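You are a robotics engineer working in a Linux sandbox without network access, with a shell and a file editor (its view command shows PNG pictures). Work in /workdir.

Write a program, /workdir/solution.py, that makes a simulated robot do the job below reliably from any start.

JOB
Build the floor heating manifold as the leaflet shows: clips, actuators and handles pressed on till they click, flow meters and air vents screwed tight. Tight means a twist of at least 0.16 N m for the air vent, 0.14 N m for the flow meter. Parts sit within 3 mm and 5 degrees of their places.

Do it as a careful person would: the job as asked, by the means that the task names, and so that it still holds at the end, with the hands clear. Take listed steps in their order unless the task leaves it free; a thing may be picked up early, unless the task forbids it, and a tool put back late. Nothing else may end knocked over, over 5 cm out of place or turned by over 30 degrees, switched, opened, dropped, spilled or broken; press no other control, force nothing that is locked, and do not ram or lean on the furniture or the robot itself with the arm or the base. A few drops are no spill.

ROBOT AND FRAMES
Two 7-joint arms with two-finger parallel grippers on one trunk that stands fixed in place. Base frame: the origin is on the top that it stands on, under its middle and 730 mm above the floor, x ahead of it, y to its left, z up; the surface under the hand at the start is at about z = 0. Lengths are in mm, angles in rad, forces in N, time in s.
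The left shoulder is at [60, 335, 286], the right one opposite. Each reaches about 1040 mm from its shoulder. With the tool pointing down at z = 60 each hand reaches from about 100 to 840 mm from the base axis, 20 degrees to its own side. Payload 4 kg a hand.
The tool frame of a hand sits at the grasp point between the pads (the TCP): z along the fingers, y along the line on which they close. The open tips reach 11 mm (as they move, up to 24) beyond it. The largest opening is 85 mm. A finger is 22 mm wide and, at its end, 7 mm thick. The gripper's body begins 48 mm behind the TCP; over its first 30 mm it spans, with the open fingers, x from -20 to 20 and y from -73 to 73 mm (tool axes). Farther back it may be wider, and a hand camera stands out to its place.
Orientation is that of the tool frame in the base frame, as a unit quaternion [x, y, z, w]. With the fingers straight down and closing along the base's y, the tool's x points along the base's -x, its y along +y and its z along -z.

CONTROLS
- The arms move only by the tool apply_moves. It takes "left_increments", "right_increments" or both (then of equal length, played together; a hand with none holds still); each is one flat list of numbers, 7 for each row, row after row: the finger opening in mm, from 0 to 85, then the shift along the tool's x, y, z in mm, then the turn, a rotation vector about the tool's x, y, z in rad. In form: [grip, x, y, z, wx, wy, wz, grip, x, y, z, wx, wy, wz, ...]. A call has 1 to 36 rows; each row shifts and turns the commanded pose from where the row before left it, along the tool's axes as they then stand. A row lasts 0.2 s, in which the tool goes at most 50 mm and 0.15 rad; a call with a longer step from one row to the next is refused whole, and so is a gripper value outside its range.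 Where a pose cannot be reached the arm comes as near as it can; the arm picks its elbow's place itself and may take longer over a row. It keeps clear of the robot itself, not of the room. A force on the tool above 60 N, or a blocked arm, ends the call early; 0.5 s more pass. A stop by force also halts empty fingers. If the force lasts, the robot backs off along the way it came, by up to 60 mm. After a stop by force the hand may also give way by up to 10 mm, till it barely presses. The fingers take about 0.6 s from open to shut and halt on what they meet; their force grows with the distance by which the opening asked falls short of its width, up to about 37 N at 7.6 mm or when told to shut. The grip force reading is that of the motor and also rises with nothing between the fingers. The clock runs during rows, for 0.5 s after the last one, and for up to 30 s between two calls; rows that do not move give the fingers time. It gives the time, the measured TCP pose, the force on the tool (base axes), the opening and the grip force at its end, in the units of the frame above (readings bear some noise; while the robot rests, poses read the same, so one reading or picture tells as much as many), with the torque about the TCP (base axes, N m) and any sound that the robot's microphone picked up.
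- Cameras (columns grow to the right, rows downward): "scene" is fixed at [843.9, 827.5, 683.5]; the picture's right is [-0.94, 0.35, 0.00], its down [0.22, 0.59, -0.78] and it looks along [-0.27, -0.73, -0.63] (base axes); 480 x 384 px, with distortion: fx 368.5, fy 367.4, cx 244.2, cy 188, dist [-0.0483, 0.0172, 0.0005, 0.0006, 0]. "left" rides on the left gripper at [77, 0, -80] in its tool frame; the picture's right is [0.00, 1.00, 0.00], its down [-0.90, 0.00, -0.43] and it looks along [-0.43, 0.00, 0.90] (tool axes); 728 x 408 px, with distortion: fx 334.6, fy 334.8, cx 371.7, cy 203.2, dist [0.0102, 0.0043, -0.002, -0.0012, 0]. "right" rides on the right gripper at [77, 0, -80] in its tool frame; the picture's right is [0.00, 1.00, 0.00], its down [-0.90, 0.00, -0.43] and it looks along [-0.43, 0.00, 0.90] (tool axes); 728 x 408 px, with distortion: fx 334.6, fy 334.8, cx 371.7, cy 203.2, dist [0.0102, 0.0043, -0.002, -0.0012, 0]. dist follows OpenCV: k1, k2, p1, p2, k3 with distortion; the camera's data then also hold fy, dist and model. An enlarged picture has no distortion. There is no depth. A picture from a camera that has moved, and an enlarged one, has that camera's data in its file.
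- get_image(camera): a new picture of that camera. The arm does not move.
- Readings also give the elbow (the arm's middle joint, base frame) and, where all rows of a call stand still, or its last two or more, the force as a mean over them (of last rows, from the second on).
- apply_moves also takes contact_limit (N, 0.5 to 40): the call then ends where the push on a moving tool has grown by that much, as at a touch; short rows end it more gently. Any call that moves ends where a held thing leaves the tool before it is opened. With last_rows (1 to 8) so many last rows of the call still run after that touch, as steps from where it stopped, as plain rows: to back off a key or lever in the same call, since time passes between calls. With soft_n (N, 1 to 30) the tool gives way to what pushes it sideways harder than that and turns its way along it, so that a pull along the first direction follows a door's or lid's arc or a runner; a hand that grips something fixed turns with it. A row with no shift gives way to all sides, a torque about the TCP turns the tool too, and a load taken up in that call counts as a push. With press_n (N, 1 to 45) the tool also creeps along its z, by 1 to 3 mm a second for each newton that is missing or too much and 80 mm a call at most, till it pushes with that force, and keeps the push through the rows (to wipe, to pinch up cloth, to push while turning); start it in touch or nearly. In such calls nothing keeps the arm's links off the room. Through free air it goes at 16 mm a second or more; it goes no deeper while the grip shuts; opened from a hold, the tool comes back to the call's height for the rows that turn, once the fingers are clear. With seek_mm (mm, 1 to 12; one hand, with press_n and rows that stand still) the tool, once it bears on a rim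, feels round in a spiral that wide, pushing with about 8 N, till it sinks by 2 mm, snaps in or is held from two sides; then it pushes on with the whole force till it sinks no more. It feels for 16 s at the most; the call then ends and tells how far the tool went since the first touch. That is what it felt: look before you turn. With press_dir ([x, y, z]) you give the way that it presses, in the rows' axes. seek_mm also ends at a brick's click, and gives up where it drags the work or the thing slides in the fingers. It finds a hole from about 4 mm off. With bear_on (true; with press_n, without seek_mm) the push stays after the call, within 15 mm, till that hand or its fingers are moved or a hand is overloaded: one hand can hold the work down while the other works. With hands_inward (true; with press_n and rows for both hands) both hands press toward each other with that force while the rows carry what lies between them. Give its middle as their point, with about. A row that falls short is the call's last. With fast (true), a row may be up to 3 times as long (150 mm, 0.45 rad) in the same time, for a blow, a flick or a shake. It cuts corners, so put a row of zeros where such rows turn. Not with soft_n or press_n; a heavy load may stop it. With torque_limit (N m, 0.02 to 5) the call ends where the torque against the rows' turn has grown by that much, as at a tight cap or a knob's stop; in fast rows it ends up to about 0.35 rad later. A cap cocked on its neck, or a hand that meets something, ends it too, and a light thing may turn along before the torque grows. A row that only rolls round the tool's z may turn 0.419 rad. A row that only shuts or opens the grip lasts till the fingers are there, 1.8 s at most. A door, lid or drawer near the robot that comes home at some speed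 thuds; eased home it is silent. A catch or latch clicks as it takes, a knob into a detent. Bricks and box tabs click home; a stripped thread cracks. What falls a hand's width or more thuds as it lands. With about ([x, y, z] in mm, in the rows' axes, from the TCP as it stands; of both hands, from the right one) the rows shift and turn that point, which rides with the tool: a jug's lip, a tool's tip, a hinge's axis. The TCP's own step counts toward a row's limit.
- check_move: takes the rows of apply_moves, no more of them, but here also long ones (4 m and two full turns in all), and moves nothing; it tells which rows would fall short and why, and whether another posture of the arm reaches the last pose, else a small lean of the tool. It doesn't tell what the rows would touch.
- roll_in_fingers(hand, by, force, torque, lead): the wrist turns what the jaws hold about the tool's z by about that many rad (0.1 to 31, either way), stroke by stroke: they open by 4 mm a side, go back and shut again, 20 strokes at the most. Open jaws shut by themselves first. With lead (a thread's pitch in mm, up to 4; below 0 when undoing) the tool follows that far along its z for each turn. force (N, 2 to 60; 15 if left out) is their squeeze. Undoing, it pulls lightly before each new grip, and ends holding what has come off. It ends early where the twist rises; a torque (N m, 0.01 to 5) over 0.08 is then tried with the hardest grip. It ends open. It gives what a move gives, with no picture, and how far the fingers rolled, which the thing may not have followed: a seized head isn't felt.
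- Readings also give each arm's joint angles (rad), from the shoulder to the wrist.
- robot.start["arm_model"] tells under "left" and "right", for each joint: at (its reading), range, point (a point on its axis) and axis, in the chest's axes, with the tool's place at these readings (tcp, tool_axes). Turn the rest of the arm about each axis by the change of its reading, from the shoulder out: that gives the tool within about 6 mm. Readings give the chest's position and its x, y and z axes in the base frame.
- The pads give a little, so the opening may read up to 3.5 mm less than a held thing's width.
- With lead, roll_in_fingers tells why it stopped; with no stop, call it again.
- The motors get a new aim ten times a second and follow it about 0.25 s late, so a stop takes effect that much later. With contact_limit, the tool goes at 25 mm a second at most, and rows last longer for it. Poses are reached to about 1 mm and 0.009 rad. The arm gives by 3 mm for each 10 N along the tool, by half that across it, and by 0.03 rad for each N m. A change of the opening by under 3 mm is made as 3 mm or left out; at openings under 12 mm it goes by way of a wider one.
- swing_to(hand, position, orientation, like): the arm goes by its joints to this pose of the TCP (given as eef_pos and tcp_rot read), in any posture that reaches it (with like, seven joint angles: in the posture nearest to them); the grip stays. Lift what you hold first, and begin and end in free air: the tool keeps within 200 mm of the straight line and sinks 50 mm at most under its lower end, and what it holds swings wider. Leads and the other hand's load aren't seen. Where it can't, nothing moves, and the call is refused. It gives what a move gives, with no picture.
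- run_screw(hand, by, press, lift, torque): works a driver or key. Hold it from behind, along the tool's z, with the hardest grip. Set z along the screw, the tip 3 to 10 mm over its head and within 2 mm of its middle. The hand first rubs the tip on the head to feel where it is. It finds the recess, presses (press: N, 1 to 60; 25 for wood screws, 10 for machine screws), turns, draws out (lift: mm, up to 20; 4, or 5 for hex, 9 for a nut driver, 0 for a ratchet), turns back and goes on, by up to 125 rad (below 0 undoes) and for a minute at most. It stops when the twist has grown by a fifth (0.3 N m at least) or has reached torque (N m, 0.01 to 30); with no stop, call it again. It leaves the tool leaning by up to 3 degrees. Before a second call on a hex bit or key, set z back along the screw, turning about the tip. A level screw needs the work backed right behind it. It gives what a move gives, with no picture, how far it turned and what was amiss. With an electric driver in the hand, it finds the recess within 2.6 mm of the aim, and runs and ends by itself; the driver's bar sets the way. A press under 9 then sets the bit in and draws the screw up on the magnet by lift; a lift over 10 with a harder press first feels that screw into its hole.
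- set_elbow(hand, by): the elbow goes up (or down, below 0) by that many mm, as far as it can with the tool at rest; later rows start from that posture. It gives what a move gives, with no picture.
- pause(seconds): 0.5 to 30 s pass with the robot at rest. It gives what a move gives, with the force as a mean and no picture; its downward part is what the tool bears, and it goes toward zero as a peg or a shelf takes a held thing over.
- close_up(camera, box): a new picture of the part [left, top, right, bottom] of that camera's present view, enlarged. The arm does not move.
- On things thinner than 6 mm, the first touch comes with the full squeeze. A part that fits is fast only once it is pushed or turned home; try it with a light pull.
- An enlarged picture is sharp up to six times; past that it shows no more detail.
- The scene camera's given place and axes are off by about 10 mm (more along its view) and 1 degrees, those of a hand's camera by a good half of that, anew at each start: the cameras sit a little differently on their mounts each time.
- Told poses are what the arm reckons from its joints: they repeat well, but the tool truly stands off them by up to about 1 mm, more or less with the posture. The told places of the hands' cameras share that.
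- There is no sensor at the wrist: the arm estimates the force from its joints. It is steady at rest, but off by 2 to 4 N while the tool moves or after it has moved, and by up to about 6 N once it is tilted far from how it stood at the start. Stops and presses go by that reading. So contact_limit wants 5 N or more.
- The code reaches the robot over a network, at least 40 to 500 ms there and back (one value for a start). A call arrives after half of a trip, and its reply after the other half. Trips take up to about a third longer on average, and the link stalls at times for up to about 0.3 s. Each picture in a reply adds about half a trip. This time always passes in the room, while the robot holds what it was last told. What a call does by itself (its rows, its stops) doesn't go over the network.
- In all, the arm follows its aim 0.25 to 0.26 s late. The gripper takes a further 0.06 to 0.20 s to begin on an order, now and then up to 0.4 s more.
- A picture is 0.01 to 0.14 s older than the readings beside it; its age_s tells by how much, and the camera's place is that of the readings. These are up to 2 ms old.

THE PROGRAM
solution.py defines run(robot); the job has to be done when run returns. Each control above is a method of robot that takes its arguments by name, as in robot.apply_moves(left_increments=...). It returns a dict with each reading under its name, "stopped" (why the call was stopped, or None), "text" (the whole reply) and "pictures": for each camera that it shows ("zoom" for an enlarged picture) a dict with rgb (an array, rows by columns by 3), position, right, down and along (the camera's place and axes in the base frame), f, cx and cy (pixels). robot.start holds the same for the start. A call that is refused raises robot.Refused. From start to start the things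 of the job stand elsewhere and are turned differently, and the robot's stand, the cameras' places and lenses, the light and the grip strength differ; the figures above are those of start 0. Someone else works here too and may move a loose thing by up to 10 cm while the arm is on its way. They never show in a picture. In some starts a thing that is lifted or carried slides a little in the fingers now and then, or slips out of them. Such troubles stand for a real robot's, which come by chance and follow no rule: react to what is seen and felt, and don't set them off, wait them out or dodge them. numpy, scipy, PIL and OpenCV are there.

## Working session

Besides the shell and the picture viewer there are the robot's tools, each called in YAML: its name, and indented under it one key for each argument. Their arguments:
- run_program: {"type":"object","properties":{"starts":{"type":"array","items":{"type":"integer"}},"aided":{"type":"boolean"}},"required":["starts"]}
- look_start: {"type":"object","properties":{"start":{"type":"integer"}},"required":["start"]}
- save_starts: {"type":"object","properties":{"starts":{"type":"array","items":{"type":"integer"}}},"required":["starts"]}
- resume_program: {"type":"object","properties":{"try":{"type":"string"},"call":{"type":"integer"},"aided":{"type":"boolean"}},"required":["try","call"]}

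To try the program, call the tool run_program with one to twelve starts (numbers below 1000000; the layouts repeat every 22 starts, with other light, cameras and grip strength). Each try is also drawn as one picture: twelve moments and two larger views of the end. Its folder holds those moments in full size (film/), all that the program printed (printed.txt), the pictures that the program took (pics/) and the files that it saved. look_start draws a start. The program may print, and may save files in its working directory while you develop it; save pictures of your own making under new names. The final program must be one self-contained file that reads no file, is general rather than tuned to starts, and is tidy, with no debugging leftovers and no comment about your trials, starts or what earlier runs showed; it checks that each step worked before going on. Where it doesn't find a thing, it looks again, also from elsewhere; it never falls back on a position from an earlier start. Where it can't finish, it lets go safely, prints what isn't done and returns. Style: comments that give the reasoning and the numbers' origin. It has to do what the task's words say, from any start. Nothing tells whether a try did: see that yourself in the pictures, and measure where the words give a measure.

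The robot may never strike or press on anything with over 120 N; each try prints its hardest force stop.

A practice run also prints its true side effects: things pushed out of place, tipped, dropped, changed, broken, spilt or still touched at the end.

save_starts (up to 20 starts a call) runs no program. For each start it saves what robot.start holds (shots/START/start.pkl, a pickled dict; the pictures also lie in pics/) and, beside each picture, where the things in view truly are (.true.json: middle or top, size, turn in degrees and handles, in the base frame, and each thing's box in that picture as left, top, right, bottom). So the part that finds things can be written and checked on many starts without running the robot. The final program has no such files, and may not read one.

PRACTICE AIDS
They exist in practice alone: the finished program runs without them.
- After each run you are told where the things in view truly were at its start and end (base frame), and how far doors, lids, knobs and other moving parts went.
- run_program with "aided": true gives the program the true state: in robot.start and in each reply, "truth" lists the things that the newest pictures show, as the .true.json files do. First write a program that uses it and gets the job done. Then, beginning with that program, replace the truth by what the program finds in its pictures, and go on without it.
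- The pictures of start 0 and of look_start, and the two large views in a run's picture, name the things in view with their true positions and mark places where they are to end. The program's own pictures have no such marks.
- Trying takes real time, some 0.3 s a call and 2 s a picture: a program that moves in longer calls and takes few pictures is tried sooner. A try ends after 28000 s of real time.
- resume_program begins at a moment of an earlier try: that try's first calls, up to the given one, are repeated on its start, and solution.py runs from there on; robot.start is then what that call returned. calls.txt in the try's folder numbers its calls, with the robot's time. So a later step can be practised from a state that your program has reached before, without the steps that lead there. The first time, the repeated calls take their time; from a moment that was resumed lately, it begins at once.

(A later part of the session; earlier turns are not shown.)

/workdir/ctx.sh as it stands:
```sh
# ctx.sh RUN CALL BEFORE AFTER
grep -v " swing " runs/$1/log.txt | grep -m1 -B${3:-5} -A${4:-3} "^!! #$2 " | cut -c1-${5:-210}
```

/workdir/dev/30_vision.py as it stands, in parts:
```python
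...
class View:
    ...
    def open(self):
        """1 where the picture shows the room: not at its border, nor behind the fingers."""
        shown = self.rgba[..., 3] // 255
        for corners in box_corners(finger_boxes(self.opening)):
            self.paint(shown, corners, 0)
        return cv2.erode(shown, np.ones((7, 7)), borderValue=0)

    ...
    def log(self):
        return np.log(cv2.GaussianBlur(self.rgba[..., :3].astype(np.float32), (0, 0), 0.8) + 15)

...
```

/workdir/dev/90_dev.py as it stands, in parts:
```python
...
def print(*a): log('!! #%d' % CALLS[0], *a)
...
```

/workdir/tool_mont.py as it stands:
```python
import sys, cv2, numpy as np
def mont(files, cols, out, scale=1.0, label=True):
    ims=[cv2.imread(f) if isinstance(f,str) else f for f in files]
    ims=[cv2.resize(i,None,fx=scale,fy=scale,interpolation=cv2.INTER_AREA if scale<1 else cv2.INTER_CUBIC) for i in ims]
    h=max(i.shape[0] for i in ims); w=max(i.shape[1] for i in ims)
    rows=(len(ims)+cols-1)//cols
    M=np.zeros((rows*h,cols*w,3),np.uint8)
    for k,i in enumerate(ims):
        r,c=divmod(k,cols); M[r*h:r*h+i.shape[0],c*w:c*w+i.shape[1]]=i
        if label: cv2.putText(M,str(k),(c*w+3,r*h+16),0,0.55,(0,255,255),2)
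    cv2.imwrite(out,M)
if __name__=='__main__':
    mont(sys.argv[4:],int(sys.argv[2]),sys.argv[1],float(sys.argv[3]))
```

```bash
cd /workdir && grep -v " swing \|hand red handle" runs/027_start27/log.txt | awk '/fetch red handle/{f=1} f' | cut -c1-200 | head -70
```

```text
== #824 fetch red handle at -193 mm on the flow bar (cpu 199, pics 213, 5452 s, sim 2319)
  #831 update [-329.8 -250.3] red handle[-329.8 -250.2   12. ] t180 q0.83; blue handle[-388.2 -226.    23.5] t89 q0.84
  #837 update [-388.2 -226. ] blue handle[-388.1 -225.9   23.5] t89 q0.83; red handle[-329.6 -250.2   12. ] t180 q0.84
  take r blue handle[-388.1 -225.9   23.5] t89 q0.83 w52/68 c1.0 lean 4 z 42.5
   #840 see blue handle q0.87 [-0.1 -0.2  0.4] [ 0.   0.  -0.1]
   #842 apply r {} [-388.4 -226.8   44.3] F [-0.3  0.1  0.9] Mz 0.13 w 51.8 
  put [-380.3 -160.1   42.5] lean 4 tilt 90
   low_way 57 top 47 []
   #845 hand blue handle q0.80 [-0.   0.1 -0.3] [-0.  -3.1 -0. ]
   #845 hand blue handle q0.80 [ 0.1  0.1 -3.9] [-0.  -3.3  0. ]
   #845 hand blue handle q0.80 [ 0.3  0.1 -7.7] [ 0.  -3.6 -0. ]
   #845 hand blue handle q0.81 [-0.3  0.1  4.5] [-0.  -2.9 -0. ]
   #847 apply r {'contact_limit': 5} [-380.6 -160.3   44.4] F [0.2 0.7 2.2] Mz 0.04 w 51.8 STOP
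  #856 update [-380.  -160.1] blue handle[-380.  -160.    23.5] t89 q0.88; red handle[-329.7 -250.5   12. ] t180 q0.81
  take r blue handle[-380.  -160.    23.5] t89 q0.88 w52/68 c3.2 lean 50 z 39.5
   #859 see blue handle q0.92 [-0.3  0.1  0.2] [-0.   0.  -0.1]
   #861 apply r {} [-394.4 -164.4   40.8] F [-1.1  0.1  0.9] Mz -0.26 w 51.8 
  put [-393.9 -168.    41.8] lean -39 tilt 0
   low_way 118 top 53 []
   #864 hand blue handle q0.80 [-0.3  0.1  1.4] [ 0.2 -2.3 -0.1]
   #864 hand blue handle q0.80 [-3.   0.1 -1.3] [ 0.1 -2.8 -0. ]
   #864 hand blue handle q0.25 [-0.6  0.1  1.5] [-0.   4.2  0. ]
   #864 hand blue handle q0.30 [ 0.8  0.  -0.9] [ 0.1  0.6 -0. ]
   #866 apply r {'contact_limit': 5} [-395.8 -168.9   43.5] F [-2.2 -0.1  3.1] Mz -0.22 w 51.8 
  take r blue handle[-380.4 -159.8   27. ] t0 q0.55 w52/68 c0.5 lean -4 z 41.1
   #870 see blue handle q0.90 [-1.2 -0.8  0.2] [-0.1 -0.   0.5]
   #872 apply r {} [-382.2 -161.5   41.1] F [-1.1 -0.3  1.4] Mz 0.00 w 51.8 
  put [-380.9 -160.5   41.1] lean -4 tilt 0
   low_way 22 top 52 []
   #875 hand blue handle q0.79 [-0.5  0.   0.3] [-0.   0.8 -0.1]
   #875 hand blue handle q0.81 [-1.1  0.  -3.3] [ 0.2 -0.3 -0.2]
   #875 hand blue handle q0.24 [-0.7  0.  -0.5] [ 0.1  2.  -0.1]
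   #875 hand blue handle q0.79 [0.2 0.  5. ] [-0.   0.5 -0.1]
   #877 apply r {'contact_limit': 5} [-380.3 -160.6   41. ] F [-2.3  1.7  3.5] Mz 0.08 w 51.8 
  take r blue handle[-379.5 -160.1   27. ] t0 q0.55 w52/68 c0.5 lean -4 z 41.1
   #881 see blue handle q0.91 [-0.2  0.3  0.3] [-0.1 -0.   0.2]
   #883 apply r {} [-380.1 -159.8   41.9] F [-0.7  0.7  1.9] Mz 0.04 w 51.8 
  put [-380.9 -160.5   41.1] lean -5 tilt 0
   low_way 22 top 51 []
   #886 hand blue handle q0.80 [-0.8  0.   0.2] [-0.1  1.3  0. ]
   #886 hand blue handle q0.71 [-0.5  0.  -2.9] [  0.1 -12.3  -0.1]
   #886 hand blue handle q0.19 [-0.4  0.   0.3] [ 0.1  4.1 -0.1]
   #886 hand blue handle q0.79 [-0.1  0.   4.7] [-0.1  1.4 -0. ]
   #888 apply r {'contact_limit': 5} [-380.2 -160.8   41.8] F [-2.9  0.2  3.3] Mz -0.06 w 51.8 
  take r blue handle[-379.9 -160.6   27. ] t0 q0.55 w52/68 c0.5 lean 4 z 41.1
   #892 see blue handle q0.91 [0.  0.1 0.2] [-0.1 -0.   0.1]
   #894 apply r {} [-378.9 -160.7   42.1] F [-0.8  0.5  0.3] Mz 0.11 w 51.8 
  put [-379.1 -159.5   41.1] lean 4 tilt 0
   low_way 26 top 51 []
   #897 hand blue handle q0.82 [-1.   0.   0.4] [0.  1.4 0. ]
   #897 hand blue handle q0.82 [-0.9  0.  -3.1] [0.  1.7 0. ]
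   #897 hand blue handle q0.64 [-0.3  0.1 -5.5] [ 0.  -9.6  0. ]
   #897 hand blue handle q0.81 [-0.8  0.   4.6] [-0.   0.7  0. ]
   #899 apply r {'contact_limit': 5} [-379.3 -159.5   42.2] F [-1.   1.   3.8] Mz 0.15 w 51.8 
  take r blue handle[-379.9 -159.9   27. ] t0 q0.55 w52/68 c0.5 lean -4 z 41.1
   #903 see blue handle q0.91 [-0.3 -0.   0.2] [-0.1 -0.  -0.3]
   #905 apply r {} [-380.6 -159.8   42. ] F [-1.5  1.4  0.8] Mz -0.03 w 51.8 
  put [-380.9 -160.5   41.1] lean -4 tilt 0
   low_way 22 top 51 []
   #908 hand blue handle q0.80 [-1.  -0.   0.1] [-0.2  2.   0.1]
   #908 hand blue handle q0.71 [-0.9  0.  -3.4] [ 0.  -5.9  0.1]
   #908 hand blue handle q0.21 [ 0.1  0.1 -0.7] [ 0.2  1.  -0.2]
   #908 hand blue handle q0.80 [-0.2  0.   4.7] [-0.2  1.6  0.1]
   #910 apply r {'contact_limit': 5} [-380.1 -160.7   41.9] F [-1.7  1.6  2.9] Mz 0.01 w 51.8 
  take r blue handle[-379.9 -160.4   27. ] t0 q0.55 w52/68 c0.5 lean 4 z 41.1
   #914 see blue handle q0.90 [0.4 0.3 0.2] [-0.1 -0.1  0.1]
   #916 apply r {} [-378.6 -160.3   41.7] F [-1.   1.4  0.8] Mz 0.09 w 51.8 
  put [-379.1 -159.5   41.1] lean 4 tilt 0
   low_way 27 top 52 []
   #919 hand blue handle q0.81 [-0.5  0.   0.8] [-0.1  0.7  0.1]
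```

```bash
cd /workdir && for r in runs/024_start* runs/027_start*; do grep -v " swing \|hand \(flow\|air\|clip\|actu\|red\|blue\|ret\)" $r/log.txt | grep -B3 -A3 "slipped out\|has shifted" | grep "left the tool\|^!!\|update\|low_way\|take\|thud" | sed 's/F \[.*Mz [-0-9.]* //; s/stopped in row/row/; s/(.* hand): the held thing left the tool.*//' | cut -c1-170 | sed "s|^|${r#runs/} |"; done | grep -v "take \|low_way" | head -120
```

```text
024_start16    #238 apply r {} [-113.6 -128.4  164. ] w 0.0 heard: thud | row 12 
024_start16 !! #238 clip at 110 mm on the return bar: the clip slipped out of the fingers
024_start16   #246 update [-113.6 -128.3] clip[-136.5 -122.5   24. ] t90 q0.60
024_start16    #391 apply r {} [-199.  -158.5  109.6] w 0.0 hardest press of base, trunk or arm so far: 34 N | row 4 
024_start16 !! #391 flow meter at 25 mm on the flow bar: the flow meter slipped out of the fingers
024_start16   #399 update [-199.1 -158.4] flow meter[-199.5 -158.3   43. ] t0 q0.69; red handle[-282.8 -213.2   23.5] t90 q0.82; blue handle[-343.2 -227.1   23.5] t89 q0.86
024_start16    #644 apply r {} [ -16.3 -140.4  160.4] w 0.0 heard: thud | hardest press of base, trunk or arm so far: 34 N | row 23 
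024_start16 !! #644 actuator at 25 mm on the return bar: the actuator slipped out of the fingers
024_start16   #652 update [ -16.3 -140.1] actuator[ -57.4 -151.1   40. ] t0 q0.78; blue handle[-68.2  -1.6  43. ] t127 q0.37
024_start16   #658 update [ -57.4 -151.1] actuator[ -57.2 -151.    40. ] t0 q0.71
024_start16    #747 apply r {} [-380.   -80.7  103.5] w 0.0 hardest press of base, trunk or arm so far: 34 N | row 4 
024_start16 !! #747 actuator at -75 mm on the return bar: the actuator slipped out of the fingers
024_start16   #755 update [-379.6  -80.7] actuator[-380.1  -79.5   40. ] t0 q0.80; blue handle[-342.7 -227.4   23.5] t90 q0.85
024_start17    #259 apply r {} [-428.3  -80.7  111.8] w 24.5 row 18 
024_start17 !! #259 clip at 110 mm on the return bar: the clip has shifted in the fingers
024_start17 !! #260 clip at 110 mm on the return bar: the clip slipped out of the fingers
024_start17   #268 update [-408.1  -71.7] clip[-425.2  -38.1   29. ] t0 q0.72; actuator[-445.8   16.9   33.8] t89 q0.71; actuator[-390.9   83.2   34. ] t89 q0.52
024_start17   #274 update [-425.2  -38.1] clip[-424.5  -38.5   29. ] t0 q0.71; actuator[-445.8   16.9   34. ] t89 q0.75
024_start18    #195 apply r {} [-325.8  -74.   107. ] w 6.0 row 10 
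024_start18 !! #195 clip at 110 mm on the flow bar: the clip has shifted in the fingers
024_start18 !! #196 clip at 110 mm on the flow bar: the clip slipped out of the fingers
024_start18   #204 update [-318.2  -64.3] clip[-285.5  -84.5   29. ] t180 q0.67; clip[-268.1 -124.3   24. ] t90 q0.61; actuator[-379.3    0.4   40. ] t0 q0.76; actuator[-277.6   41.4
024_start18   #210 update [-268.1 -124.3] clip[-268.4 -124.2   24. ] t89 q0.62; clip[-285.9  -84.    29. ] t180 q0.67; clip[-311.5 -182.3   24. ] t89 q0.69
024_start18    #545 apply l {} [254.7 -48.5  75.2] w 0.0 row 25 
024_start18 !! #545 air vent at 145 mm on the return bar: the air vent slipped out of the fingers
024_start18   #553 update [239.6 -39.6] air vent[213.4 -31.5  30. ] t89 q0.75; blue thermometer[ 244.8 -191.4   36.3] t0 q0.74
024_start18   #559 update [213.4 -31.5] air vent[213.7 -31.5  30. ] t90 q0.77
024_start18    #698 apply r {} [-301.6 -124.9  169.2] w 21.6 heard: thud | row 8 
024_start18 !! #698 actuator at -25 mm on the return bar: the actuator has shifted in the fingers
024_start18 !! #699 actuator at -25 mm on the return bar: the actuator slipped out of the fingers
024_start18   #707 update [-301.5 -124.9] actuator[-297.5 -166.9   34. ] t90 q0.78; blue handle[-395.9 -191.7   23.5] t90 q0.82
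024_start18   #713 update [-486.3   -6. ] actuator[-486.1   -6.1   19. ] t89 q0.77
024_start18    #719 apply r {} [-484.7  -11.7   78.2] w 0.0 row 4 
024_start18 !! #719 actuator at -25 mm on the return bar: the actuator slipped out of the fingers
024_start18   #727 update [-486.1   -6.9] actuator[-483.6    4.5   19. ] t90 q0.75; red handle[-461.7 -163.6    8.5] t90 q0.82
024_start18    #746 apply r {} [-299.4  -20.3  103. ] w 0.0 row 4 
024_start18 !! #746 actuator at -25 mm on the return bar: the actuator slipped out of the fingers
024_start18   #754 update [-299.8  -20.5] actuator[-300.   -19.7   40. ] t0 q0.80; actuator[-297.1 -166.6   34. ] t89 q0.77
024_start18    #761 apply r {} [-299.9  -19.7  103.3] w 14.8 row 4 
024_start18 !! #761 actuator at -25 mm on the return bar: the actuator has shifted in the fingers
024_start18 !! #762 actuator at -25 mm on the return bar: the actuator slipped out of the fingers
024_start18   #770 update [-300.1  -20. ] actuator[-299.2  -20.5   40. ] t0 q0.78; actuator[-297.5 -166.9   34. ] t90 q0.76
024_start19    #263 apply r {} [-216.9 -153.2  219.8] w 0.0 heard: thud | row 36 
024_start19 !! #263 flow meter at 75 mm on the flow bar: the flow meter slipped out of the fingers
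024_start19   #271 update [-199.6 -143.3] flow meter[-163.6 -114.3   26.3] t96 q0.80; air vent[-149.8  -16.1   25.3] t73 q0.41; actuator[-290.4  -31.9   40. ] t0 q0.61
024_start19   #278 update [280.2  18.8] flow meter[280.   19.1  26.3] t96 q0.79; flow meter[222.3  16.1  26.3] t96 q0.80; air vent[343.9  45.3  30. ] t89 q0.65
024_start19    #500 apply l {} [331.2  45.7  83.5] w 0.0 row 4 
024_start19 !! #500 air vent at 145 mm on the flow bar: the air vent slipped out of the fingers
024_start19   #508 update [342.9  45.4] air vent[344.7  45.2  30. ] t89 q0.71; air vent[412.7  52.3  18.3] t130 q0.75
024_start19    #572 apply l {} [326.1 111.2  96.5] w 0.0 row 9 
024_start19 !! #572 air vent at 145 mm on the return bar: the air vent slipped out of the fingers
024_start19    #573 apply l {} [325.9 111.1  97.4] w 0.0 heard: thud, thud
024_start19    #574 apply l {} [325.9 111.   97.3] w 85.1 heard: thud, thud
024_start19   #580 update [329.9 119.5] 
027_start22    #268 apply r {} [-381.6 -142.5   72.8] w 0.0 row 24 
027_start22 !! #268 clip at 110 mm on the return bar: the clip slipped out of the fingers
027_start22   #276 update [-399.9 -140.8] blue handle[-360.3 -228.    24.4] t89 q0.82; actuator[-379.8  -39.5   40. ] t0 q0.72; clip[-501.  -171.2    9. ] t90 q0.67; actuator[-481.6 
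027_start22   #282 update [-501.  -171.2] clip[-500.3 -170.7    9. ] t89 q0.65
027_start22 !! #691 actuator at -75 mm on the return bar: the actuator slipped out of the fingers
027_start22    #692 apply r {} [-333.9  -49.    99.7] w 0.0 row 3 
027_start22   #699 update [-322.3  -42.2] actuator[-317.1  -40.1   40. ] t0 q0.75; red handle[-271.  -125.9   23.5] t89 q0.77
027_start23    #506 apply l {} [313.8 -65.3  67.3] w 0.0 row 14 
027_start23 !! #506 air vent at 145 mm on the return bar: the air vent slipped out of the fingers
027_start23   #514 update [301.7 -56.9] air vent[273.1  43.7  30. ] t89 q0.70; red thermometer[ 315.5 -189.6   36.4] t0 q0.74; blue thermometer[ 244.7 -190.1   35.9] t0 q0.71
027_start23   #520 update [273.1  43.7] air vent[273.2  43.3  30. ] t89 q0.78
027_start23    #558 apply r {} [  62.  -124.7   99.7] w 0.0 row 22 
027_start23 !! #558 actuator at 75 mm on the return bar: the actuator slipped out of the fingers
027_start23   #566 update [  61.9 -125.1] actuator[   4.5 -124.6   40. ] t0 q0.76
027_start23   #572 update [-289.5   48.4] actuator[-290.2   49.2   40. ] t0 q0.83; actuator[-354.8   85.2   34. ] t90 q0.77
027_start24 !! #491 flow meter at -75 mm on the flow bar: the flow meter does not go tight
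027_start24 !! #492 flow meter at -75 mm on the flow bar: the flow meter slipped out of the fingers
027_start24   #500 update [-75.   47.3] 
027_start25    #175 apply r {} [  27.4 -129.    87.3] w 0.0 row 14 
027_start25 !! #175 clip at 110 mm on the flow bar: the clip slipped out of the fingers
027_start25   #184 update [  27.  -129.2] clip[   0. -120.   24.] t89 q0.64
027_start25   #192 update [-314.6 -100.5] clip[-314.5 -100.9   24. ] t90 q0.69; actuator[-399.2 -100.1   40. ] t0 q0.72; actuator[-362.7  -14.3   34. ] t90 q0.69; actuator[-279.3   -
027_start25    #367 apply l {} [157.7  48.4 153.4] w 0.0 row 14 
027_start25 !! #367 flow meter at 75 mm on the flow bar: the flow meter slipped out of the fingers
027_start25   #375 update [157.4  48.4] flow meter[185.9  47.5  43. ] t0 q0.72
027_start25   #381 update [185.9  47.5] flow meter[185.8  47.5  43. ] t0 q0.70
027_start25    #451 apply l {} [ 362.2 -150.8   89.8] w 0.0 row 1 
027_start25 !! #451 flow meter at -25 mm on the flow bar: the flow meter slipped out of the fingers
027_start25    #453 apply l {} [ 362.3 -150.5  110.7] w 85.2 heard: thud
027_start25   #459 update [ 357.3 -170.5] red thermometer[ 314.1 -188.4   37.1] t0 q0.76; blue thermometer[ 243.9 -188.3   37. ] t0 q0.81; air vent[374.5 -40.6  30. ] t90 q0.69
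027_start27    #379 apply l {} [  34.6 -125.    93.4] w 0.0 row 18 
027_start27 !! #379 flow meter at -25 mm on the flow bar: the flow meter slipped out of the fingers
027_start27   #387 update [  34.5 -125.1] flow meter[  70.9 -125.3   43. ] t0 q0.72
027_start27   #393 update [  70.9 -125.3] flow meter[  70.9 -125.5   43. ] t0 q0.72
027_start27    #520 apply l {} [222.1  19.4  96.9] w 0.0 row 6 
027_start27 !! #520 air vent at 145 mm on the flow bar: the air vent slipped out of the fingers
027_start27   #528 update [222.4  19.4] air vent[230.6  75.1  30. ] t90 q0.67
027_start27   #534 update [230.6  75.1] air vent[230.5  75.1  30. ] t90 q0.76
027_start27    #745 apply r {} [ -85.4 -154.8   97.6] w 0.0 row 16 
027_start27 !! #745 actuator at -75 mm on the return bar: the actuator slipped out of the fingers
027_start27   #753 update [ -75.2 -156.1] actuator[ -16.4 -107.4   34. ] t90 q0.75
027_start27   #759 update [ -16.4 -107.4] actuator[ -16.4 -107.9   34. ] t89 q0.76
```

```bash
cd /workdir && sh ctx.sh 027_start27 518 24 8 230; echo; sh ctx.sh 027_start29 411 24 22 230;
```

```text
   #495 see air vent q0.79 [0.6 0.6 0.1] [-0.  -0.   0.3]
   #497 apply l {} [365.7 -94.8  46.4] F [-0.6 -0.4 -2.7] Mz -0.10 w 29.4 
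  put [276.  -35.7  47.7] lean 65 tilt 0
   low_way 93 top 65 []
   #500 hand air vent q0.67 [ 0.3  0.6 -0.4] [-0.  -0.4 -0.2]
   #500 hand air vent q0.67 [ 3.7  0.6 -1.8] [ 0.  -0.5 -0.1]
   #500 hand air vent q0.48 [ 2.3  0.4 -0.1] [-0.   3.5 -0.2]
   #500 hand air vent q0.65 [-3.9  0.6  1.3] [-0.  -0.  -0.2]
   #502 apply l {'contact_limit': 5} [275.2 -36.4  48. ] F [ 1.9  0.6 -0.1] Mz -0.24 w 29.4 STOP
  take l air vent[259.4 -40.5  40. ] t0 q0.55 w30/46 c0.3 lean 0 z 57.0
   #506 see air vent q0.79 [0.1 0.4 0.1] [-0.  -0.  14.2]
   #509 apply l {} [259.  -40.   58.2] F [ 0.8 -0.6 -0.2] Mz -0.07 w 29.4 
== #509 mount air vent at 145 mm on the flow bar (cpu 141, pics 130, 3435 s, sim 1466)
   low_way 35 top 135 []
   #512 hand air vent q0.13 [0.  0.  0.7] [ 0.1  0.  -0. ]
   #512 hand air vent q0.21 [-0.   0.1  1.2] [-0.1 -0.1  0. ]
   #512 hand air vent q0.27 [0.  0.2 0.2] [-0.1  0.2 -0. ]
   #512 hand air vent q0.11 [-0.  -0.  -0.5] [-0.1 -0.1 -0. ]
   #513 local bar [ 0.5 -0.2 -0. ]
   #515 apply l {'contact_limit': 5} [144.7  47.8 144.4] F [ 0.8 -0.4 -1.1] Mz 0.00 w 29.4 STOP
   high 20.0
   #516 apply l {'press_n': 6} [144.7  47.7 144.3] F [-1.2  0.5  8.9] Mz 0.00 w 29.4 
   #517 apply l {'press_n': 9, 'seek_mm': 3} [147.1  49.6 144.4] F [ 3.8 -5.6  5.6] Mz 0.00 w 29.4 the left tool went since the first touch: [-2.0, 2.3, 0.1]
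   #518 apply l {'press_n': 2} [147.2  49.5 144.4] F [ 3.8 -5.9  0.6] Mz 0.01 w 29.4 
!! #518 air vent at 145 mm on the flow bar: the air vent does not find its seat
  put [259.5  -0.1  58.1] lean 0 tilt 0
   low_way 30 top 132 []
   #520 apply l {} [222.1  19.4  96.9] F [ 1.8 -0.7 -2.1] Mz -0.16 w 0.0 stopped in row 6 (left hand): the held thing left the tool; the commanded pose is now the measured one
!! #520 air vent at 145 mm on the flow bar: the air vent slipped out of the fingers
  #528 update [222.4  19.4] air vent[230.6  75.1  30. ] t90 q0.67
== #528 fetch air vent at 145 mm on the flow bar (cpu 143, pics 135, 3581 s, sim 1508)
  #534 update [230.6  75.1] air vent[230.5  75.1  30. ] t90 q0.76
  take l air vent[230.5  75.1  30. ] t90 q0.76 w30/46 c1.0 lean -45 z 45.7

   #385 see flow meter q0.82 [ 0.1  0.2 -0.1] [-0.  0.  0.]
   #388 apply r {} [304.5  15.4  44.2] F [-4.1 -2.1  2.9] Mz -0.14 w 15.6 
  put [-219.2 -165.1   62.2] lean 56 tilt 0
   low_way 128 top 93 [[215.0, -125.0], [-199.0, -125.0]]
   #392 hand flow meter q0.55 [ 0.  -0.2 -0.1] [0.3 0.2 0.4]
   #392 hand flow meter q0.56 [ 2.  -0.2 -0.4] [ 0.2 -0.8  0.4]
   #392 hand flow meter q0.54 [ 3.8 -0.2 -0.2] [ 0.2 -1.9  0.3]
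   #392 hand flow meter q0.59 [-2.4 -0.2 -0. ] [0.3 1.4 0.4]
   #394 apply r {'contact_limit': 5} [-218.8 -164.7   61.8] F [-1.8 -1.4  3.8] Mz -0.13 w 15.6 STOP
  take r flow meter[-200.7 -159.9   46. ] t0 q0.55 w16/34 c0.3 lean 0 z 65.0
   #399 see flow meter q0.65 [ 1.6  0.6 -0.1] [-0.1  0.  -3.8]
   #402 apply r {} [-199.3 -159.2   65.5] F [-0.4 -0.1  2.5] Mz 0.08 w 16.1 
== #402 mount flow meter at -75 mm on the flow bar (cpu 124, pics 107, 2843 s, sim 1208)
   low_way 71 top 138 [[-75.0, -125.0]]
   #405 hand flow meter q0.63 [-0.1 -0.1  1.7] [-0.1 -0.5 -0. ]
   #405 hand flow meter q0.63 [-0.1 -0.1 -2.2] [-0.1 -0.5 -0. ]
   #405 hand flow meter q0.63 [-0.1 -0.1 -6.1] [-0.1 -0.4 -0. ]
   #405 hand flow meter q0.35 [ 0.  -0.1 -0.8] [0.1 0.1 0. ]
   #406 local bar [0.6 0.3 0. ]
   #408 apply r {'contact_limit': 5} [-74.4  47.7 136.7] F [ 0.8 -1.3  1. ] Mz 0.04 w 16.1 STOP
   high 8.1
   #409 apply r {'press_n': 6} [-74.4  47.7 136.7] F [ 0.1 -2.2  5.4] Mz 0.04 w 16.1 
   #410 apply r {'press_n': 9, 'seek_mm': 3} [-73.5  48.  136.7] F [ 1.4 -1.5  7.2] Mz 0.01 w 16.1 the right tool went since the first touch: [0.0, 0.8, 0.0]
   #411 apply r {'press_n': 2} [-73.6  48.1 136.8] F [ 1.1 -0.4  2. ] Mz -0.05 w 16.1 
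!! #411 flow meter at -75 mm on the flow bar: the flow meter does not find its seat
  put [-200.1 -159.9   62.6] lean 0 tilt 0
   low_way 64 top 133 [[-73.0, -125.0]]
   #414 hand flow meter q0.57 [ 0.3 -0.1  1.2] [-0.  -1.3  0. ]
   #414 hand flow meter q0.58 [-0.9 -0.1 -1.2] [-0. -0. -0.]
   #414 hand flow meter q0.43 [ 1.  -0.1 -2.2] [ 0.1 -7.5  0. ]
   #414 hand flow meter q0.44 [-1.3 -0.1  1. ] [0.  9.4 0. ]
   #416 apply r {'contact_limit': 5} [-199.9 -159.9   65.7] F [-0.2 -1.1  2.6] Mz 0.06 w 16.1 STOP
  #425 update [-75.1  48.6] 
   on_seat flow meter[-74.1  48.4 114.5] t1 q0.00
== #425 fetch flow meter at -75 mm on the flow bar (cpu 129, pics 113, 3009 s, sim 1270)
  #431 update [-199.8 -160. ] flow meter[-200.7 -159.6   43. ] t0 q0.74
  take r flow meter[-200.7 -159.6   43. ] t0 q0.74 w16/34 c0.3 lean 0 z 62.0
   #434 see flow meter q0.84 [ 0.3 -0.4  0. ] [-0.   0.  -3.2]
   #437 apply r {} [-200.4 -160.    62.7] F [-0.1 -0.9  2.5] Mz 0.09 w 16.1 
== #437 mount flow meter at -75 mm on the flow bar (cpu 131, pics 117, 3062 s, sim 1299)
   low_way 71 top 138 [[-75.0, -125.0]]
   #440 hand flow meter q0.61 [-0.  -0.1  0.1] [ 0.  0. -0.]
   #440 hand flow meter q0.61 [-0.  -0.1 -3.8] [ 0.  0. -0.]
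   #440 hand flow meter q0.30 [-0.  -0.  -2.8] [ 0.1 -0.1 -0. ]
   #440 hand flow meter q0.38 [-0.  -0.  -0.1] [ 0.  -0.1 -0. ]
   #441 local bar [-0.2  0.4  0. ]
   #443 apply r {'contact_limit': 5} [-75.   48.1 134.1] F [-0.4  0.4  2.2] Mz 0.22 w 15.6 STOP
```

```bash
cd /workdir && sh ctx.sh 027_start29 354 8 8 230; echo; sh ctx.sh 027_start20 464 8 5 230; echo;  sh ctx.sh 027_start24 187 8 5 230; echo; sh ctx.sh 027_start27 792 8 5 230
```

```text
   high 5.3
   #341 roll_ l {'by': 31, 'force': 20, 'torque': 0.25, 'lead': 1.5} [-24.   47.1 130.5] F [-0.7  0.2 -1.3] Mz -0.04 w 24.0 fingers rolled: 15.359 | strokes: 6
   #342 roll_ l {'by': 31, 'force': 20, 'torque': 0.25, 'lead': 1.5} [-23.3  47.2 130. ] F [ 0.9 -1.8 -0.8] Mz -0.05 w 24.0 fingers rolled: 3.368 | strokes: 4 | stopped: the twist at the wrist rose to the torque asked for
   #346 local bar [1.1 0.1 0. ]
   #346 see flow meter q0.70 [-0.   0.1  0.7] [-0.3 -0.1 -1.8]
== #346 fetch flow meter at -75 mm on the flow bar (cpu 113, pics 93, 2612 s, sim 1080)
  #353 update [208.9 -68.5] flow meter[203.  -69.3  26.3] t96 q0.74; air vent[238.9 -47.1  30. ] t90 q0.57; air vent[287.7 -99.9  30. ] t90 q0.69
  take l flow meter[203.  -69.3  26.3] t96 q0.74 w16/32 c1.7 lean 19 z 45.8
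!! #354 flow meter at -75 mm on the flow bar: there is no free way
== #355 fetch flow meter at -75 mm on the flow bar (cpu 117, pics 96, 2652 s, sim 1103)
  #362 update [203.  -69.3] flow meter[203.  -69.5  26.3] t96 q0.71; air vent[238.9 -47.2  30. ] t89 q0.59; air vent[288.  -99.9  30. ] t89 q0.66
  take l flow meter[203.  -69.5  26.3] t96 q0.71 w16/32 c2.2 lean 29 z 44.4
   #365 see flow meter q0.78 [-0.6  0.4  0.2] [ 0.  -0.  -0.1]
   #367 apply l {} [198.9 -71.8  45.3] F [ 1.  -0.1  0.3] Mz -0.19 w 15.6 
  put [316.9   3.1  44.4] lean 29 tilt 96
   low_way 58 top 73 []
   #370 hand flow meter q0.56 [ 0.2  0.2 -0.2] [-0.  -4.4  0. ]

   #449 roll_ l {'by': 31, 'force': 20, 'torque': 0.27, 'lead': 1.5} [144.6  48.2 125.3] F [ 0.4 -2.2  0.6] Mz 0.28 w 44.7 fingers rolled: 15.184 | strokes: 6
   #450 roll_ l {'by': 31, 'force': 20, 'torque': 0.27, 'lead': 1.5} [144.7  48.1 124.8] F [ 0.5 -1.8  0.1] Mz 0.24 w 44.7 fingers rolled: 3.368 | strokes: 4 | stopped: the twist at the wrist rose to the torque asked for
   #454 local bar [-0.6  0.1 -0.1]
   #454 see air vent q0.71 [ 0.3  0.2 -0. ] [-0.1 -0.1 -1.1]
== #454 fetch air vent at 145 mm on the return bar (cpu 123, pics 119, 3426 s, sim 1447)
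  #461 update [ 300.3 -112.8] air vent[ 300. -113.   30.] t90 q0.79; red thermometer[ 314.9 -188.9   36.5] t0 q0.74; blue thermometer[ 244.9 -188.9   36.6] t0 q0.78
  take l air vent[ 300. -113.   30.] t90 q0.79 w30/46 c2.9 lean -25 z 50.2
   #464 see air vent q-0.22 [-0.3 -0.1  0. ] [0.  0.  2.1]
!! #464 air vent at 145 mm on the return bar: the air vent is not where it was
== #465 fetch air vent at 145 mm on the return bar (cpu 125, pics 123, 3467 s, sim 1471)
  #472 update [ 300. -113.] red thermometer[ 315.2 -188.7   36.7] t0 q0.80; air vent[ 218.7 -155.    30. ] t90 q0.77; blue thermometer[ 245.  -188.7   36.8] t0 q0.73
  #478 update [ 218.7 -155. ] air vent[ 218.5 -155.    30. ] t89 q0.72; blue thermometer[ 245.1 -188.6   36.9] t0 q0.82; red thermometer[ 315.9 -188.8   36.2] t0 q0.63
  take l air vent[ 218.5 -155.    30. ] t89 q0.72 w50/66 c1.1 lean 29 z 43.4
   #481 see air vent q0.84 [0.1 0.4 0. ] [-0.  -0.   0.2]

   low_way 70 top 55 []
   #181 hand clip q0.55 [-2.2 -0.1  0.2] [ -0.  -12.4  -0. ]
   #181 hand clip q0.55 [ 0.  -0.3  0.7] [-0.1 -7.9 -0. ]
   #181 hand clip q0.57 [ 2.5 -0.5  0.5] [-0.1 -4.5  0.1]
   #181 hand clip q0.56 [-4.9  0.1  0. ] [  0.  -16.3   0.1]
   #183 apply r {'contact_limit': 5} [-279.6 -145.5   38.5] F [ 0.5 -0.9  2.1] Mz 0.25 w 48.5 STOP
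  take r clip[-260.3 -140.6   32.3] t0 q0.55 w48/64 c0.3 lean 0 z 46.3
   #187 see clip q0.21 [ 0.4  0.6 -0.1] [-0.   0.   3.3]
!! #187 clip at 110 mm on the flow bar: the clip is not where it was
== #188 fetch clip at 110 mm on the flow bar (cpu 86, pics 56, 953 s, sim 430)
  #195 update [-260.3 -140.6] clip[-253.7 -139.1   29. ] t0 q0.72; red handle[-357.5 -121.    23.5] t89 q0.83
  take r clip[-253.7 -139.1   29. ] t0 q0.72 w48/64 c0.3 lean 0 z 43.0
   #198 see clip q0.80 [ 0.5  0.1 -0.2] [-0.   0.  -0.1]
   #200 apply r {} [-254.3 -138.9   43.5] F [-0.9 -0.2  0.9] Mz 0.01 w 48.5 

   low_way 116 top 65 []
   #786 hand actuator q0.61 [-1.3 -0.2  3.3] [ 0.1  6.  -0.2]
   #786 hand actuator q0.62 [-3.  -0.2 -1. ] [ 0.3  2.3 -0.3]
   #786 hand actuator q0.24 [ 1.4 -0.1  0.3] [ 0.  -9.1 -0. ]
   #786 hand actuator q0.30 [-0.2 -0.3 -0.8] [ 0.1  0.8 -0.1]
   #788 apply r {'contact_limit': 5} [-210.5 -140.2   51.8] F [-0.2 -1.1  3.3] Mz -0.16 w 37.8 
  take r actuator[-199.8 -140.4   40. ] t0 q0.55 w38/54 c0.3 lean 0 z 57.0
   #792 see actuator q-0.14 [-0.6 -0.2 -0. ] [ 0.   0.  -0.4]
!! #792 actuator at -75 mm on the return bar: the actuator is not where it was
== #793 fetch actuator at -75 mm on the return bar (cpu 196, pics 203, 5340 s, sim 2267)
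  #800 update [-199.8 -140.4] actuator[-252.9  -71.8   40. ] t0 q0.83
  #806 update [-252.9  -71.8] actuator[-252.9  -71.5   40. ] t0 q0.83
  take r actuator[-252.9  -71.5   40. ] t0 q0.83 w38/54 c0.3 lean 0 z 57.0
   #809 see actuator q0.92 [-0.2 -0.2  0.4] [-0.1  0.   2.5]
```

```bash
cd /workdir && python3 - <<'E'
import re,glob,collections,numpy as np
H=collections.defaultdict(list); Q=collections.defaultdict(list); S=collections.defaultdict(list)
for f in sorted(glob.glob('runs/02[47]_start*/log.txt')):
    kind=None; qs=[]; lasttake=None
    for l in open(f):
        m=re.match(r'== #\d+ mount (.*?) at',l)
        if m: kind=m.group(1).replace('red ','').replace('blue ',''); qs=[]
        if l.startswith('== #') and 'fetch' in l: kind=None
        m=re.match(r'\s+#\d+ hand .* q(-?[\d.]+)',l)
        if m and kind: qs.append(float(m.group(1)))
        m=re.match(r'\s+high (-?[\d.]+)',l)
        if m and kind: H[kind].append(float(m.group(1))); Q[kind].append(max(qs[:4]) if qs else -1)
        m=re.match(r'  take . (.*?)\[.*\] t(\d+) q([\d.]+)',l)
        if m: lasttake=(m.group(1).replace('red ','').replace('blue ',''),'up' if int(m.group(2))<10 else 'ly')
        m=re.match(r'\s+#\d+ see .* q(-?[\d.]+)',l)
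        if m and lasttake: S[lasttake].append(float(m.group(1))); lasttake=None
np.set_printoptions(precision=2,suppress=True,linewidth=200)
for k in H: print(k,len(H[k]),'high',np.sort(H[k])[[0,1,2,3,len(H[k])//2,-4,-3,-2,-1]],'q',np.sort(Q[k])[[0,1,2,3,len(H[k])//2,-1]])
for k in sorted(S): print(k,len(S[k]),np.sort(S[k])[:8],np.median(S[k]))
E
```

```text
clip 32 high [0.7 0.9 1.1 1.1 1.6 2.  2.  2.1 3. ] q [0.44 0.52 0.52 0.52 0.69 0.78]
flow meter 32 high [1.3 2.5 4.8 4.9 5.2 6.3 7.6 8.1 8.2] q [0.52 0.56 0.58 0.59 0.63 0.7 ]
air vent 13 high [ 4.1  4.1  4.2  4.3  4.4  4.7  4.9  8.4 20. ] q [0.27 0.52 0.53 0.56 0.6  0.67]
actuator 24 high [1.2 1.2 1.2 1.3 1.5 1.7 1.7 1.7 1.9] q [0.63 0.65 0.65 0.65 0.72 0.75]
handle 10 high [1.1 1.3 1.4 1.5 1.7 1.8 1.9 1.9 7.3] q [0.65 0.68 0.7  0.7  0.73 0.74]
thermometer 10 high [0.7 0.8 0.9 1.1 1.2 1.4 1.4 1.8 2.7] q [0.69 0.69 0.71 0.72 0.75 0.81]
('actuator', 'ly') 68 [0.56 0.59 0.61 0.62 0.63 0.65 0.65 0.65] 0.77
('actuator', 'up') 68 [-0.38 -0.14  0.65  0.69  0.72  0.76  0.77  0.77] 0.865
('air vent', 'ly') 45 [-0.36 -0.22  0.57  0.57  0.61  0.64  0.65  0.66] 0.75
('air vent', 'up') 33 [0.71 0.71 0.73 0.73 0.73 0.74 0.74 0.74] 0.78
('clip', 'ly') 82 [0.45 0.46 0.57 0.57 0.59 0.59 0.61 0.61] 0.75
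('clip', 'up') 79 [0.21 0.57 0.6  0.61 0.61 0.65 0.65 0.66] 0.8
('flow bar', 'up') 19 [0.52 0.52 0.55 0.55 0.56 0.56 0.57 0.58] 0.59
('flow meter', 'ly') 100 [0.66 0.71 0.71 0.72 0.73 0.75 0.76 0.77] 0.83
('flow meter', 'up') 76 [0.43 0.51 0.52 0.65 0.68 0.68 0.69 0.7 ] 0.79
('handle', 'ly') 38 [0.7  0.73 0.77 0.8  0.83 0.83 0.84 0.84] 0.87
('handle', 'up') 120 [0.82 0.83 0.83 0.83 0.84 0.84 0.84 0.84] 0.9
('return bar', 'up') 19 [0.5  0.52 0.55 0.55 0.56 0.57 0.58 0.58] 0.58
('thermometer', 'up') 28 [0.77 0.78 0.8  0.8  0.84 0.84 0.84 0.84] 0.88
```

look_start:
  start: 6

```text
clock: 0.0
left_eef_pos: [425.3, 174.9, 316.2]
left_tcp_rot: [0.0, 1.0, 0.0, 0.0]
left_contact_force: [0.0, 0.0, 0.0]
left_ft_torque: [0.0, 0.0, 0.0]
left_opening: 85.2
left_grasp_force: 0.1
left_joint angles: [-0.033, 0.264, -0.564, 1.567, 0.143, 1.353, 2.595]
left_elbow: [166.0, 340.1, 693.0]
right_eef_pos: [499.1, -335.2, 244.5]
right_tcp_rot: [0.0, 1.0, 0.0, 0.001]
right_contact_force: [0.0, 0.0, 0.0]
right_ft_torque: [0.0, 0.0, 0.0]
right_opening: 85.2
right_grasp_force: 0.1
right_joint angles: [-0.534, 0.478, -0.78, 1.595, 0.353, 1.213, 2.827]
right_elbow: [220.0, -433.0, 661.2]
chest position: [-0.2, -0.0, 285.7]
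chest axes: [[1.0, 0.0, 0.0], [0.0, 1.0, 0.0], [0.0, 0.0, 1.0]]
pictures: runs/028_start6/pics/000_scene.png, runs/028_start6/pics/000_right.png, runs/028_start6/pics/000_left.png
```

```bash
cd /workdir && python3 tool_mont.py v/m1.png 2 1.7 runs/028_start6/pics/000_scene.png runs/027_start21/film/$(ls runs/027_start21/film | sed -n 11p); ls runs/027_start21/film; ls runs/027_start21/pics | head -5; tail -22 runs/027_start21/calls.txt | cut -c1-200
```

```text
00_0s.png
01_16s.png
02_33s.png
03_54s.png
04_65s.png
05_83s.png
06_135s.png
07_156s.png
08_177s.png
09_198s.png
10_223s.png
11_244s.png
000_left.json
000_left.png
000_right.json
000_right.png
000_scene.json
60 191.5 s get_image
61 198.4 s apply_moves
62 199.8 s apply_moves
63 206.7 s apply_moves
64 206.9 s close_up
65 210.4 s apply_moves
66 211.7 s apply_moves
67 213.3 s apply_moves
68 214.5 s apply_moves
69 216.1 s apply_moves
70 217.8 s apply_moves
71 219.6 s apply_moves
72 221.3 s apply_moves
73 223.0 s apply_moves
74 224.8 s apply_moves
75 226.5 s apply_moves
76 228.2 s apply_moves
77 230.0 s apply_moves
78 231.6 s apply_moves
79 233.2 s apply_moves
80 241.9 s apply_moves
81 243.8 s apply_moves
```

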